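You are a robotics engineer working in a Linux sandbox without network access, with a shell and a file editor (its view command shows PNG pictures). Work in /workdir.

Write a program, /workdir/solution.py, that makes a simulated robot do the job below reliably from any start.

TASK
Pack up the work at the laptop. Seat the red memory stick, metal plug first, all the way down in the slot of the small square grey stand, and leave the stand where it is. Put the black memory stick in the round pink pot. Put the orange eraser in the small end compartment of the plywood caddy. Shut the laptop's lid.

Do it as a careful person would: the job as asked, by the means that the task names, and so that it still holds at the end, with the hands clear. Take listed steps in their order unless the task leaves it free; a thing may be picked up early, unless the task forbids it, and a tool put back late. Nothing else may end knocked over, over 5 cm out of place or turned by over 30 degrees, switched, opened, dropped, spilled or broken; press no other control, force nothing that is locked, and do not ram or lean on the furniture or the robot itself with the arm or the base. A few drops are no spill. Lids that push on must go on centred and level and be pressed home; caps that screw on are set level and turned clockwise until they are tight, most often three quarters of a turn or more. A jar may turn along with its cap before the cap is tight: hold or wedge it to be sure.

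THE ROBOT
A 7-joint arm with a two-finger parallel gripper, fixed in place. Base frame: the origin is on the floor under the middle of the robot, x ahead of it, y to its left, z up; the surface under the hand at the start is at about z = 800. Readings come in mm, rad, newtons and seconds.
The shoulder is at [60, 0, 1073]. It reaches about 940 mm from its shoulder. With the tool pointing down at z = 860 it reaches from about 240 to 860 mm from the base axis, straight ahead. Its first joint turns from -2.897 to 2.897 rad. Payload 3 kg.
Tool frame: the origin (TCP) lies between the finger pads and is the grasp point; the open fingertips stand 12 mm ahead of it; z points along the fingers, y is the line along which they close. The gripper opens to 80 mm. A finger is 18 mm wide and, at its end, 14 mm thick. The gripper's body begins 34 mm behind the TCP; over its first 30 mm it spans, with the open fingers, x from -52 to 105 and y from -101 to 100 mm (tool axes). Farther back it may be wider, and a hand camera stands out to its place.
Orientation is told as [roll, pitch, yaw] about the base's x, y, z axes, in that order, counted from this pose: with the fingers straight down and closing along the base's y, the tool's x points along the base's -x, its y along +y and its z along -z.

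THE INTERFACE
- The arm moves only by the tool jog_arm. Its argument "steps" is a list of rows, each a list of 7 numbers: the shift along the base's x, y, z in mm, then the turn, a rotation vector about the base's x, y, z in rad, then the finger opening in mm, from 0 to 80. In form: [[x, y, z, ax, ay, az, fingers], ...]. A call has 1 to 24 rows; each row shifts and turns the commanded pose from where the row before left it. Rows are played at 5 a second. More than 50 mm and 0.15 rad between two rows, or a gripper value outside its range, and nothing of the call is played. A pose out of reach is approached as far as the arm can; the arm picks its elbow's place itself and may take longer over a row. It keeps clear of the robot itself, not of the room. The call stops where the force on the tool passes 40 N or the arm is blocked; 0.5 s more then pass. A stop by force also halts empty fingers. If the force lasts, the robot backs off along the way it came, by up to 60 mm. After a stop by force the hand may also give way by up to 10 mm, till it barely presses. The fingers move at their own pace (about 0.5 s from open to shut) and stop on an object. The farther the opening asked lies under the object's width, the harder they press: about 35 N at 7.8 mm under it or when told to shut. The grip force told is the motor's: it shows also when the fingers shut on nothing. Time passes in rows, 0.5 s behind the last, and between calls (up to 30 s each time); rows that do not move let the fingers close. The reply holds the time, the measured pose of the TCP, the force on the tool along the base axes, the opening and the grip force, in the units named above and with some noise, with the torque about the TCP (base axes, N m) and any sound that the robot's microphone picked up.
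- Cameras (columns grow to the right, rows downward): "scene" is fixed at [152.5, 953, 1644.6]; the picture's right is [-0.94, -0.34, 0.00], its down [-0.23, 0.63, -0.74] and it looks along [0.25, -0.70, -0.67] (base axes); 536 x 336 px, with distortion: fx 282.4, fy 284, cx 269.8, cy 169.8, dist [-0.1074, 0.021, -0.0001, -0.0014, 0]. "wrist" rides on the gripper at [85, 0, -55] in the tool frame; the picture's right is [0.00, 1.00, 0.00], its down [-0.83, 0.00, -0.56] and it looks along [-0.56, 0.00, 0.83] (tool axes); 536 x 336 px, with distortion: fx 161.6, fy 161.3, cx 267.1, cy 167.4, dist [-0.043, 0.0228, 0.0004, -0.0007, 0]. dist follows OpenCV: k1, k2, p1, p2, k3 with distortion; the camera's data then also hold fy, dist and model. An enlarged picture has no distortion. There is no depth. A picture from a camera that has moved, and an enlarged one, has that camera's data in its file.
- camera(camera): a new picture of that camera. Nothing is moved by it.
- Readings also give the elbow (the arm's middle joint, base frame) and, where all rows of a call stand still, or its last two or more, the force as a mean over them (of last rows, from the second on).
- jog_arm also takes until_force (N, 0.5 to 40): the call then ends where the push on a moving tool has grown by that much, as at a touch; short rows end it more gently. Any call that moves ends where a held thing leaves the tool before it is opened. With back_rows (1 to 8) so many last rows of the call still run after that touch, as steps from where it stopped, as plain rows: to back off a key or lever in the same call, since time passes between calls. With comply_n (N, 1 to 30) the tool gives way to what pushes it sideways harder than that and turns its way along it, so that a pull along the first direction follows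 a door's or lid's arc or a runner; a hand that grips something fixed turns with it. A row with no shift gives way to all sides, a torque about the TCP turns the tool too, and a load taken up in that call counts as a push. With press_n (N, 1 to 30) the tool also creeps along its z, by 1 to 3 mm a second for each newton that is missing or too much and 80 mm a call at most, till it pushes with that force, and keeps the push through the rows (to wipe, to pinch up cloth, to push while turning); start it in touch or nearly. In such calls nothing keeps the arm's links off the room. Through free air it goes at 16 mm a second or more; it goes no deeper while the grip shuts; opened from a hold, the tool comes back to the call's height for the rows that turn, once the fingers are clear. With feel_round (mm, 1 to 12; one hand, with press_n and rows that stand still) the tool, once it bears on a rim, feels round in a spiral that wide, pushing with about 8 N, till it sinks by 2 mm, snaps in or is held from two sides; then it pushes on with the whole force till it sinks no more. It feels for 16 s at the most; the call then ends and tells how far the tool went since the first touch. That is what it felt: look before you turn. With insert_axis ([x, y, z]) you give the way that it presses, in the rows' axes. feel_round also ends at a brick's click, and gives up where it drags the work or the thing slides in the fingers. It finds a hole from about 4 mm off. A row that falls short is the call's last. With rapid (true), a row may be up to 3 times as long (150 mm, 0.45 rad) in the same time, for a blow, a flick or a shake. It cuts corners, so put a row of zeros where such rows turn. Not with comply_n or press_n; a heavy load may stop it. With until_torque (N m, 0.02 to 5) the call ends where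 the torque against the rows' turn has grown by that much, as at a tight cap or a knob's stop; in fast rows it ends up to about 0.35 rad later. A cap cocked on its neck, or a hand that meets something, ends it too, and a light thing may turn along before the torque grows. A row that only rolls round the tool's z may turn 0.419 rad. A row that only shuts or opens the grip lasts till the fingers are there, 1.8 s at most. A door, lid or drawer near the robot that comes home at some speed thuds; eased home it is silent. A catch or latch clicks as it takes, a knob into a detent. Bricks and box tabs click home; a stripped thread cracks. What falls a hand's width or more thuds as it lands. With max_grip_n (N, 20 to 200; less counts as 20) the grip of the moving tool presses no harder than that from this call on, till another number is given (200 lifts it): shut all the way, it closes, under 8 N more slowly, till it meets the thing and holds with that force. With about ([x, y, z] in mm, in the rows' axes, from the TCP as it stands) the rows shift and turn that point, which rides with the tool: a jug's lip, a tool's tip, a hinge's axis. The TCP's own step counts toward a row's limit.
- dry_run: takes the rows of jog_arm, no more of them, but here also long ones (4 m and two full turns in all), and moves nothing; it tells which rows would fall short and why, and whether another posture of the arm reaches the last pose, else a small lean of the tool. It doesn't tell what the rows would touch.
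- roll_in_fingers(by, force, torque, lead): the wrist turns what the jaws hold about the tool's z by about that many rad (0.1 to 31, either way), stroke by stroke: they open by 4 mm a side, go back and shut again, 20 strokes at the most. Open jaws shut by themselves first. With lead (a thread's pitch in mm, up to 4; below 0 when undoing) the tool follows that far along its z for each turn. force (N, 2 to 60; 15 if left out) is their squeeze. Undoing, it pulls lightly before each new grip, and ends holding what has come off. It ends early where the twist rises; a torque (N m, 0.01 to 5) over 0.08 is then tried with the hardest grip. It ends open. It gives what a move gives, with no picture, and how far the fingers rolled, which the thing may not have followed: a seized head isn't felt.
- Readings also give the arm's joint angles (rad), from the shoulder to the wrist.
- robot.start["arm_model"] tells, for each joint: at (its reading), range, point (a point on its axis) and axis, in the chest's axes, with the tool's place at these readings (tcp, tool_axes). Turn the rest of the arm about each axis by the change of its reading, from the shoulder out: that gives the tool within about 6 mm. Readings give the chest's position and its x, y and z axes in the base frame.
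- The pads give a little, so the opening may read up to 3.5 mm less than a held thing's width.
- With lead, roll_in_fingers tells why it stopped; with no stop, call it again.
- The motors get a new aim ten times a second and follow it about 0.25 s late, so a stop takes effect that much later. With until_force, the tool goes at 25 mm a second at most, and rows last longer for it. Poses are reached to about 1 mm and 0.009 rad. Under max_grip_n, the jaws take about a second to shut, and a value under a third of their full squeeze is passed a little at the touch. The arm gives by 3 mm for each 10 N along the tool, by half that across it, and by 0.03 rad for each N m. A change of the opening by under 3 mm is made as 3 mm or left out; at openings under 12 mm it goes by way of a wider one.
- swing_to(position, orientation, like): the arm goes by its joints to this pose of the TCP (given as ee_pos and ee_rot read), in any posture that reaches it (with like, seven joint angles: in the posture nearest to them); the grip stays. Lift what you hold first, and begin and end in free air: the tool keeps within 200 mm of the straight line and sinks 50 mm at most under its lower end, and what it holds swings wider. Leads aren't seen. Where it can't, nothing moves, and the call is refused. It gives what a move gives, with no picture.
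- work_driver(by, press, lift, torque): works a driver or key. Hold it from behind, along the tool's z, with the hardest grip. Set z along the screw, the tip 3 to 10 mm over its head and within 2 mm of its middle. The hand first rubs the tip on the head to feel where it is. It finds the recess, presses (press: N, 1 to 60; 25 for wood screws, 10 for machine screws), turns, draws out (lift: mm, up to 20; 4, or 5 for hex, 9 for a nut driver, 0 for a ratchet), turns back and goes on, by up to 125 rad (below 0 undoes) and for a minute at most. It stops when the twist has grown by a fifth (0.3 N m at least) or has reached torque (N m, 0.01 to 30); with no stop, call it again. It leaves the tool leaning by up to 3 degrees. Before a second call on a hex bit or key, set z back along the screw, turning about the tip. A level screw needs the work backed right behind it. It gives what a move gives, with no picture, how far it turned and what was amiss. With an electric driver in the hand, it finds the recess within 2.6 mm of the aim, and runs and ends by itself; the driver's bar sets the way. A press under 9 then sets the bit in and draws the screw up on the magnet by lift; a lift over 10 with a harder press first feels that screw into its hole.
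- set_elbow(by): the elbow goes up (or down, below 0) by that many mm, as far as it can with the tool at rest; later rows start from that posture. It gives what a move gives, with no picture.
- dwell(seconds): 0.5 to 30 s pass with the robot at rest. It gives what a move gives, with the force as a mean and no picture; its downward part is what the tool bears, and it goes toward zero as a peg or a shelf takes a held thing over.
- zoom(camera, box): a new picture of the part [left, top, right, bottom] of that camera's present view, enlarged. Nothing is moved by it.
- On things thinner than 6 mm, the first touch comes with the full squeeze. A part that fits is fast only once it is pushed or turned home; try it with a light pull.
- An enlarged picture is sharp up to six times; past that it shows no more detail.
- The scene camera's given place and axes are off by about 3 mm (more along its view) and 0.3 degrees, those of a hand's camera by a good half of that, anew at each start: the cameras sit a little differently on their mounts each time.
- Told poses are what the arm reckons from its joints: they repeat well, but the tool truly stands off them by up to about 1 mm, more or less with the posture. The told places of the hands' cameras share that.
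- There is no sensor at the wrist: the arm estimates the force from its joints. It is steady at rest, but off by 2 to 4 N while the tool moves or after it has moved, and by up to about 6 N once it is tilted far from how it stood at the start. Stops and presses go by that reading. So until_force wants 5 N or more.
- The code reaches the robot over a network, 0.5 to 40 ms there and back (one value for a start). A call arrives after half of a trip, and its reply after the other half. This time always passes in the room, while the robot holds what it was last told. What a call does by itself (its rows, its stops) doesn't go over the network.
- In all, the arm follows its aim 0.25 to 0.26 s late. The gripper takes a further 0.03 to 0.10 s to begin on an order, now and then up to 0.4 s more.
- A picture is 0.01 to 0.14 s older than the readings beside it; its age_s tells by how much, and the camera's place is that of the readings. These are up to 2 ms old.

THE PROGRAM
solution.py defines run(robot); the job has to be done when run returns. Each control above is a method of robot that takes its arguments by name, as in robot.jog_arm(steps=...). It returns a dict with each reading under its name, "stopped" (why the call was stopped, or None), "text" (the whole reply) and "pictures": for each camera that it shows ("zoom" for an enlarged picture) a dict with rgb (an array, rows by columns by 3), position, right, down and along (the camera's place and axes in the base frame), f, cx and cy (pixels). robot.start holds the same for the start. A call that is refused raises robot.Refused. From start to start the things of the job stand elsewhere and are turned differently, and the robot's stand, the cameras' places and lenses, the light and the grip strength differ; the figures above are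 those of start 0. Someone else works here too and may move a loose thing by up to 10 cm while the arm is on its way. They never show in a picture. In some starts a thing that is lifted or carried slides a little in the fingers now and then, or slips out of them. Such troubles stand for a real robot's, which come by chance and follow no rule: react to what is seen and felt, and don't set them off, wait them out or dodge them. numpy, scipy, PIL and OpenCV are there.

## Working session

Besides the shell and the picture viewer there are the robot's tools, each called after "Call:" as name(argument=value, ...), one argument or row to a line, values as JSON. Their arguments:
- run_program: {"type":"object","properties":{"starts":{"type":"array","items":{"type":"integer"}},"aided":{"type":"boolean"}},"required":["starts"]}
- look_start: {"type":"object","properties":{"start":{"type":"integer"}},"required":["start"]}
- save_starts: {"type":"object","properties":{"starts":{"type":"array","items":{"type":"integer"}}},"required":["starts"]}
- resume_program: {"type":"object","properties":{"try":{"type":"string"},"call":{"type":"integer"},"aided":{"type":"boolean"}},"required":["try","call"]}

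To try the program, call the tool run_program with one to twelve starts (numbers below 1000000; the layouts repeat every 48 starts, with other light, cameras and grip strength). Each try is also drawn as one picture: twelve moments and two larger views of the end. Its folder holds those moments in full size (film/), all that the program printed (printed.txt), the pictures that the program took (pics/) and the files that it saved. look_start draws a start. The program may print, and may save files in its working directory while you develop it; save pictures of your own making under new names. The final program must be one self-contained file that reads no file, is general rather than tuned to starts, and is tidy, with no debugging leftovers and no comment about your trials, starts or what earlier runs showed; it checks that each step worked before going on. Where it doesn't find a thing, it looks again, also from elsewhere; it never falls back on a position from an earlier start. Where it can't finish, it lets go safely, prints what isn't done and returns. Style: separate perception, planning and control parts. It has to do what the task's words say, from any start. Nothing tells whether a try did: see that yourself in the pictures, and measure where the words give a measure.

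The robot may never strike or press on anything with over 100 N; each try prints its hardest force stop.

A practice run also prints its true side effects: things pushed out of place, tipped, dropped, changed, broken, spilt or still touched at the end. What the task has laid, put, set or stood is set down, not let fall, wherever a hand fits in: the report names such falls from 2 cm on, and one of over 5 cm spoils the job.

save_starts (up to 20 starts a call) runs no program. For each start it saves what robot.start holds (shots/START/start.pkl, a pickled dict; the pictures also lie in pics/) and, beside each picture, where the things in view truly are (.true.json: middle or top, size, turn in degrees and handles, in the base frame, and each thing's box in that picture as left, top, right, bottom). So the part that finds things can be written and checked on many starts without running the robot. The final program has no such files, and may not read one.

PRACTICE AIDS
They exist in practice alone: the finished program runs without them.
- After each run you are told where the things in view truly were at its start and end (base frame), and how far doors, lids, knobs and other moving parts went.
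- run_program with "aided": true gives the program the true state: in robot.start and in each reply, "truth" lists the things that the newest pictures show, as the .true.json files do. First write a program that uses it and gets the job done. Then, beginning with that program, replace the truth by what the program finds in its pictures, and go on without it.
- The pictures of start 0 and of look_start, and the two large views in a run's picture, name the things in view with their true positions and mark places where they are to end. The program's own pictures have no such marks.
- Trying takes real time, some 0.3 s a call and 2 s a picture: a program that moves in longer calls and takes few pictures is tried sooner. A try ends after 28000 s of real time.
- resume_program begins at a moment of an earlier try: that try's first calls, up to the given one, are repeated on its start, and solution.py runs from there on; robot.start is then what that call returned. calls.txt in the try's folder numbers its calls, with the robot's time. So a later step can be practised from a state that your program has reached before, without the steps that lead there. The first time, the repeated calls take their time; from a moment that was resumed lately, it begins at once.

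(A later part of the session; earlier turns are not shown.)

View /workdir/dev/sheet_055.png

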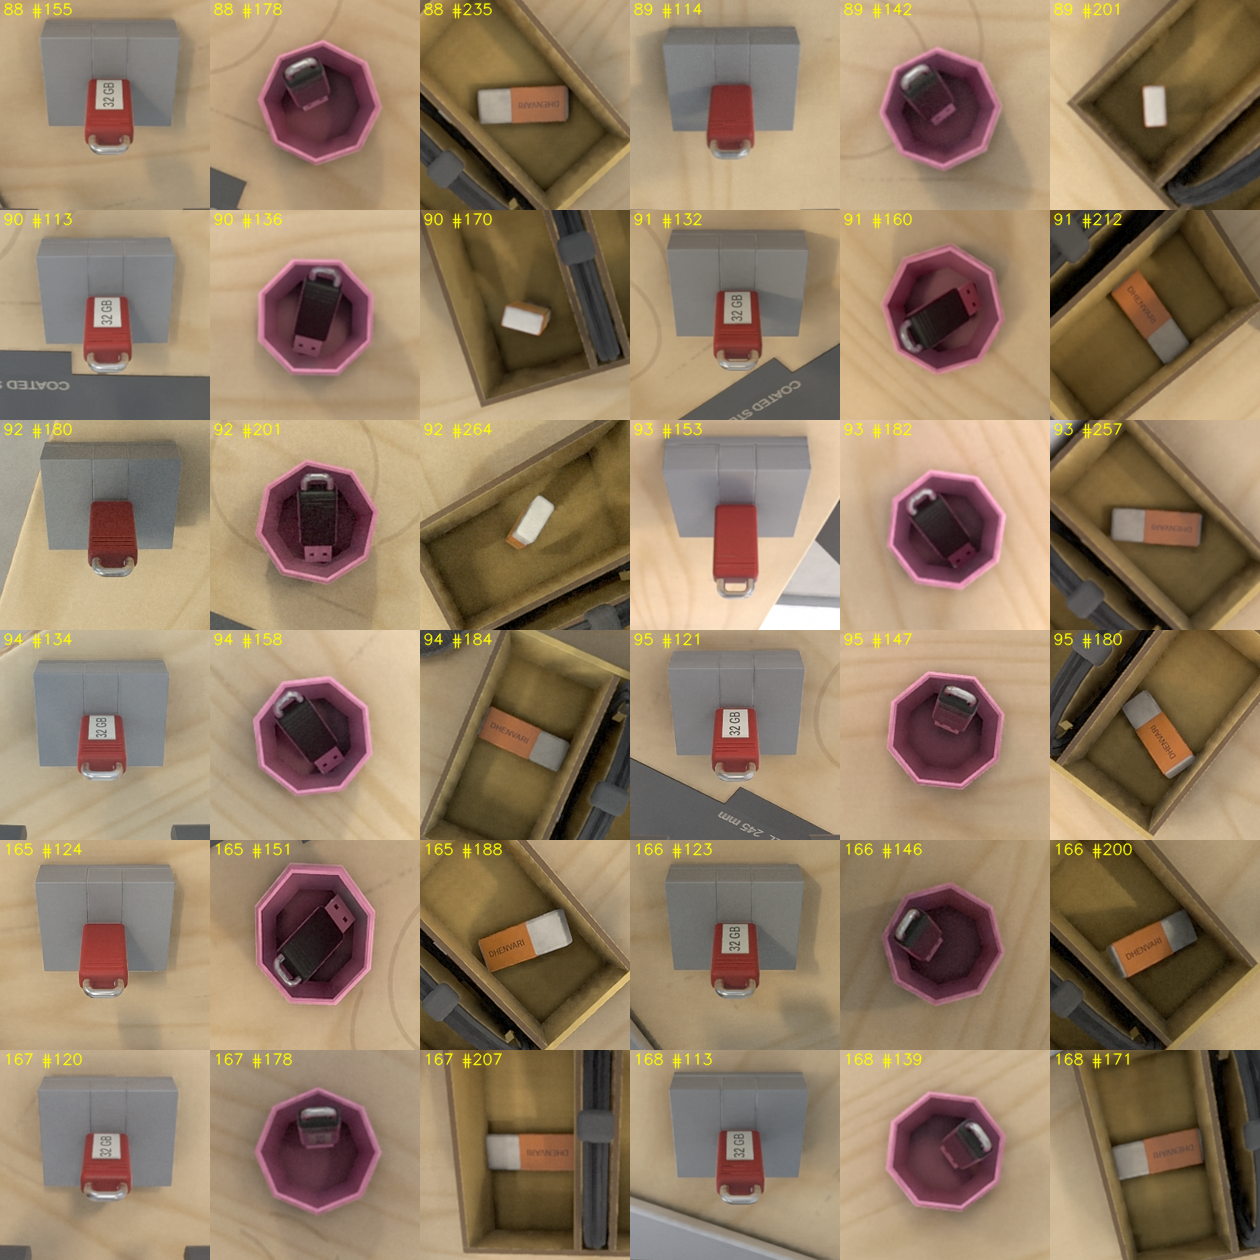

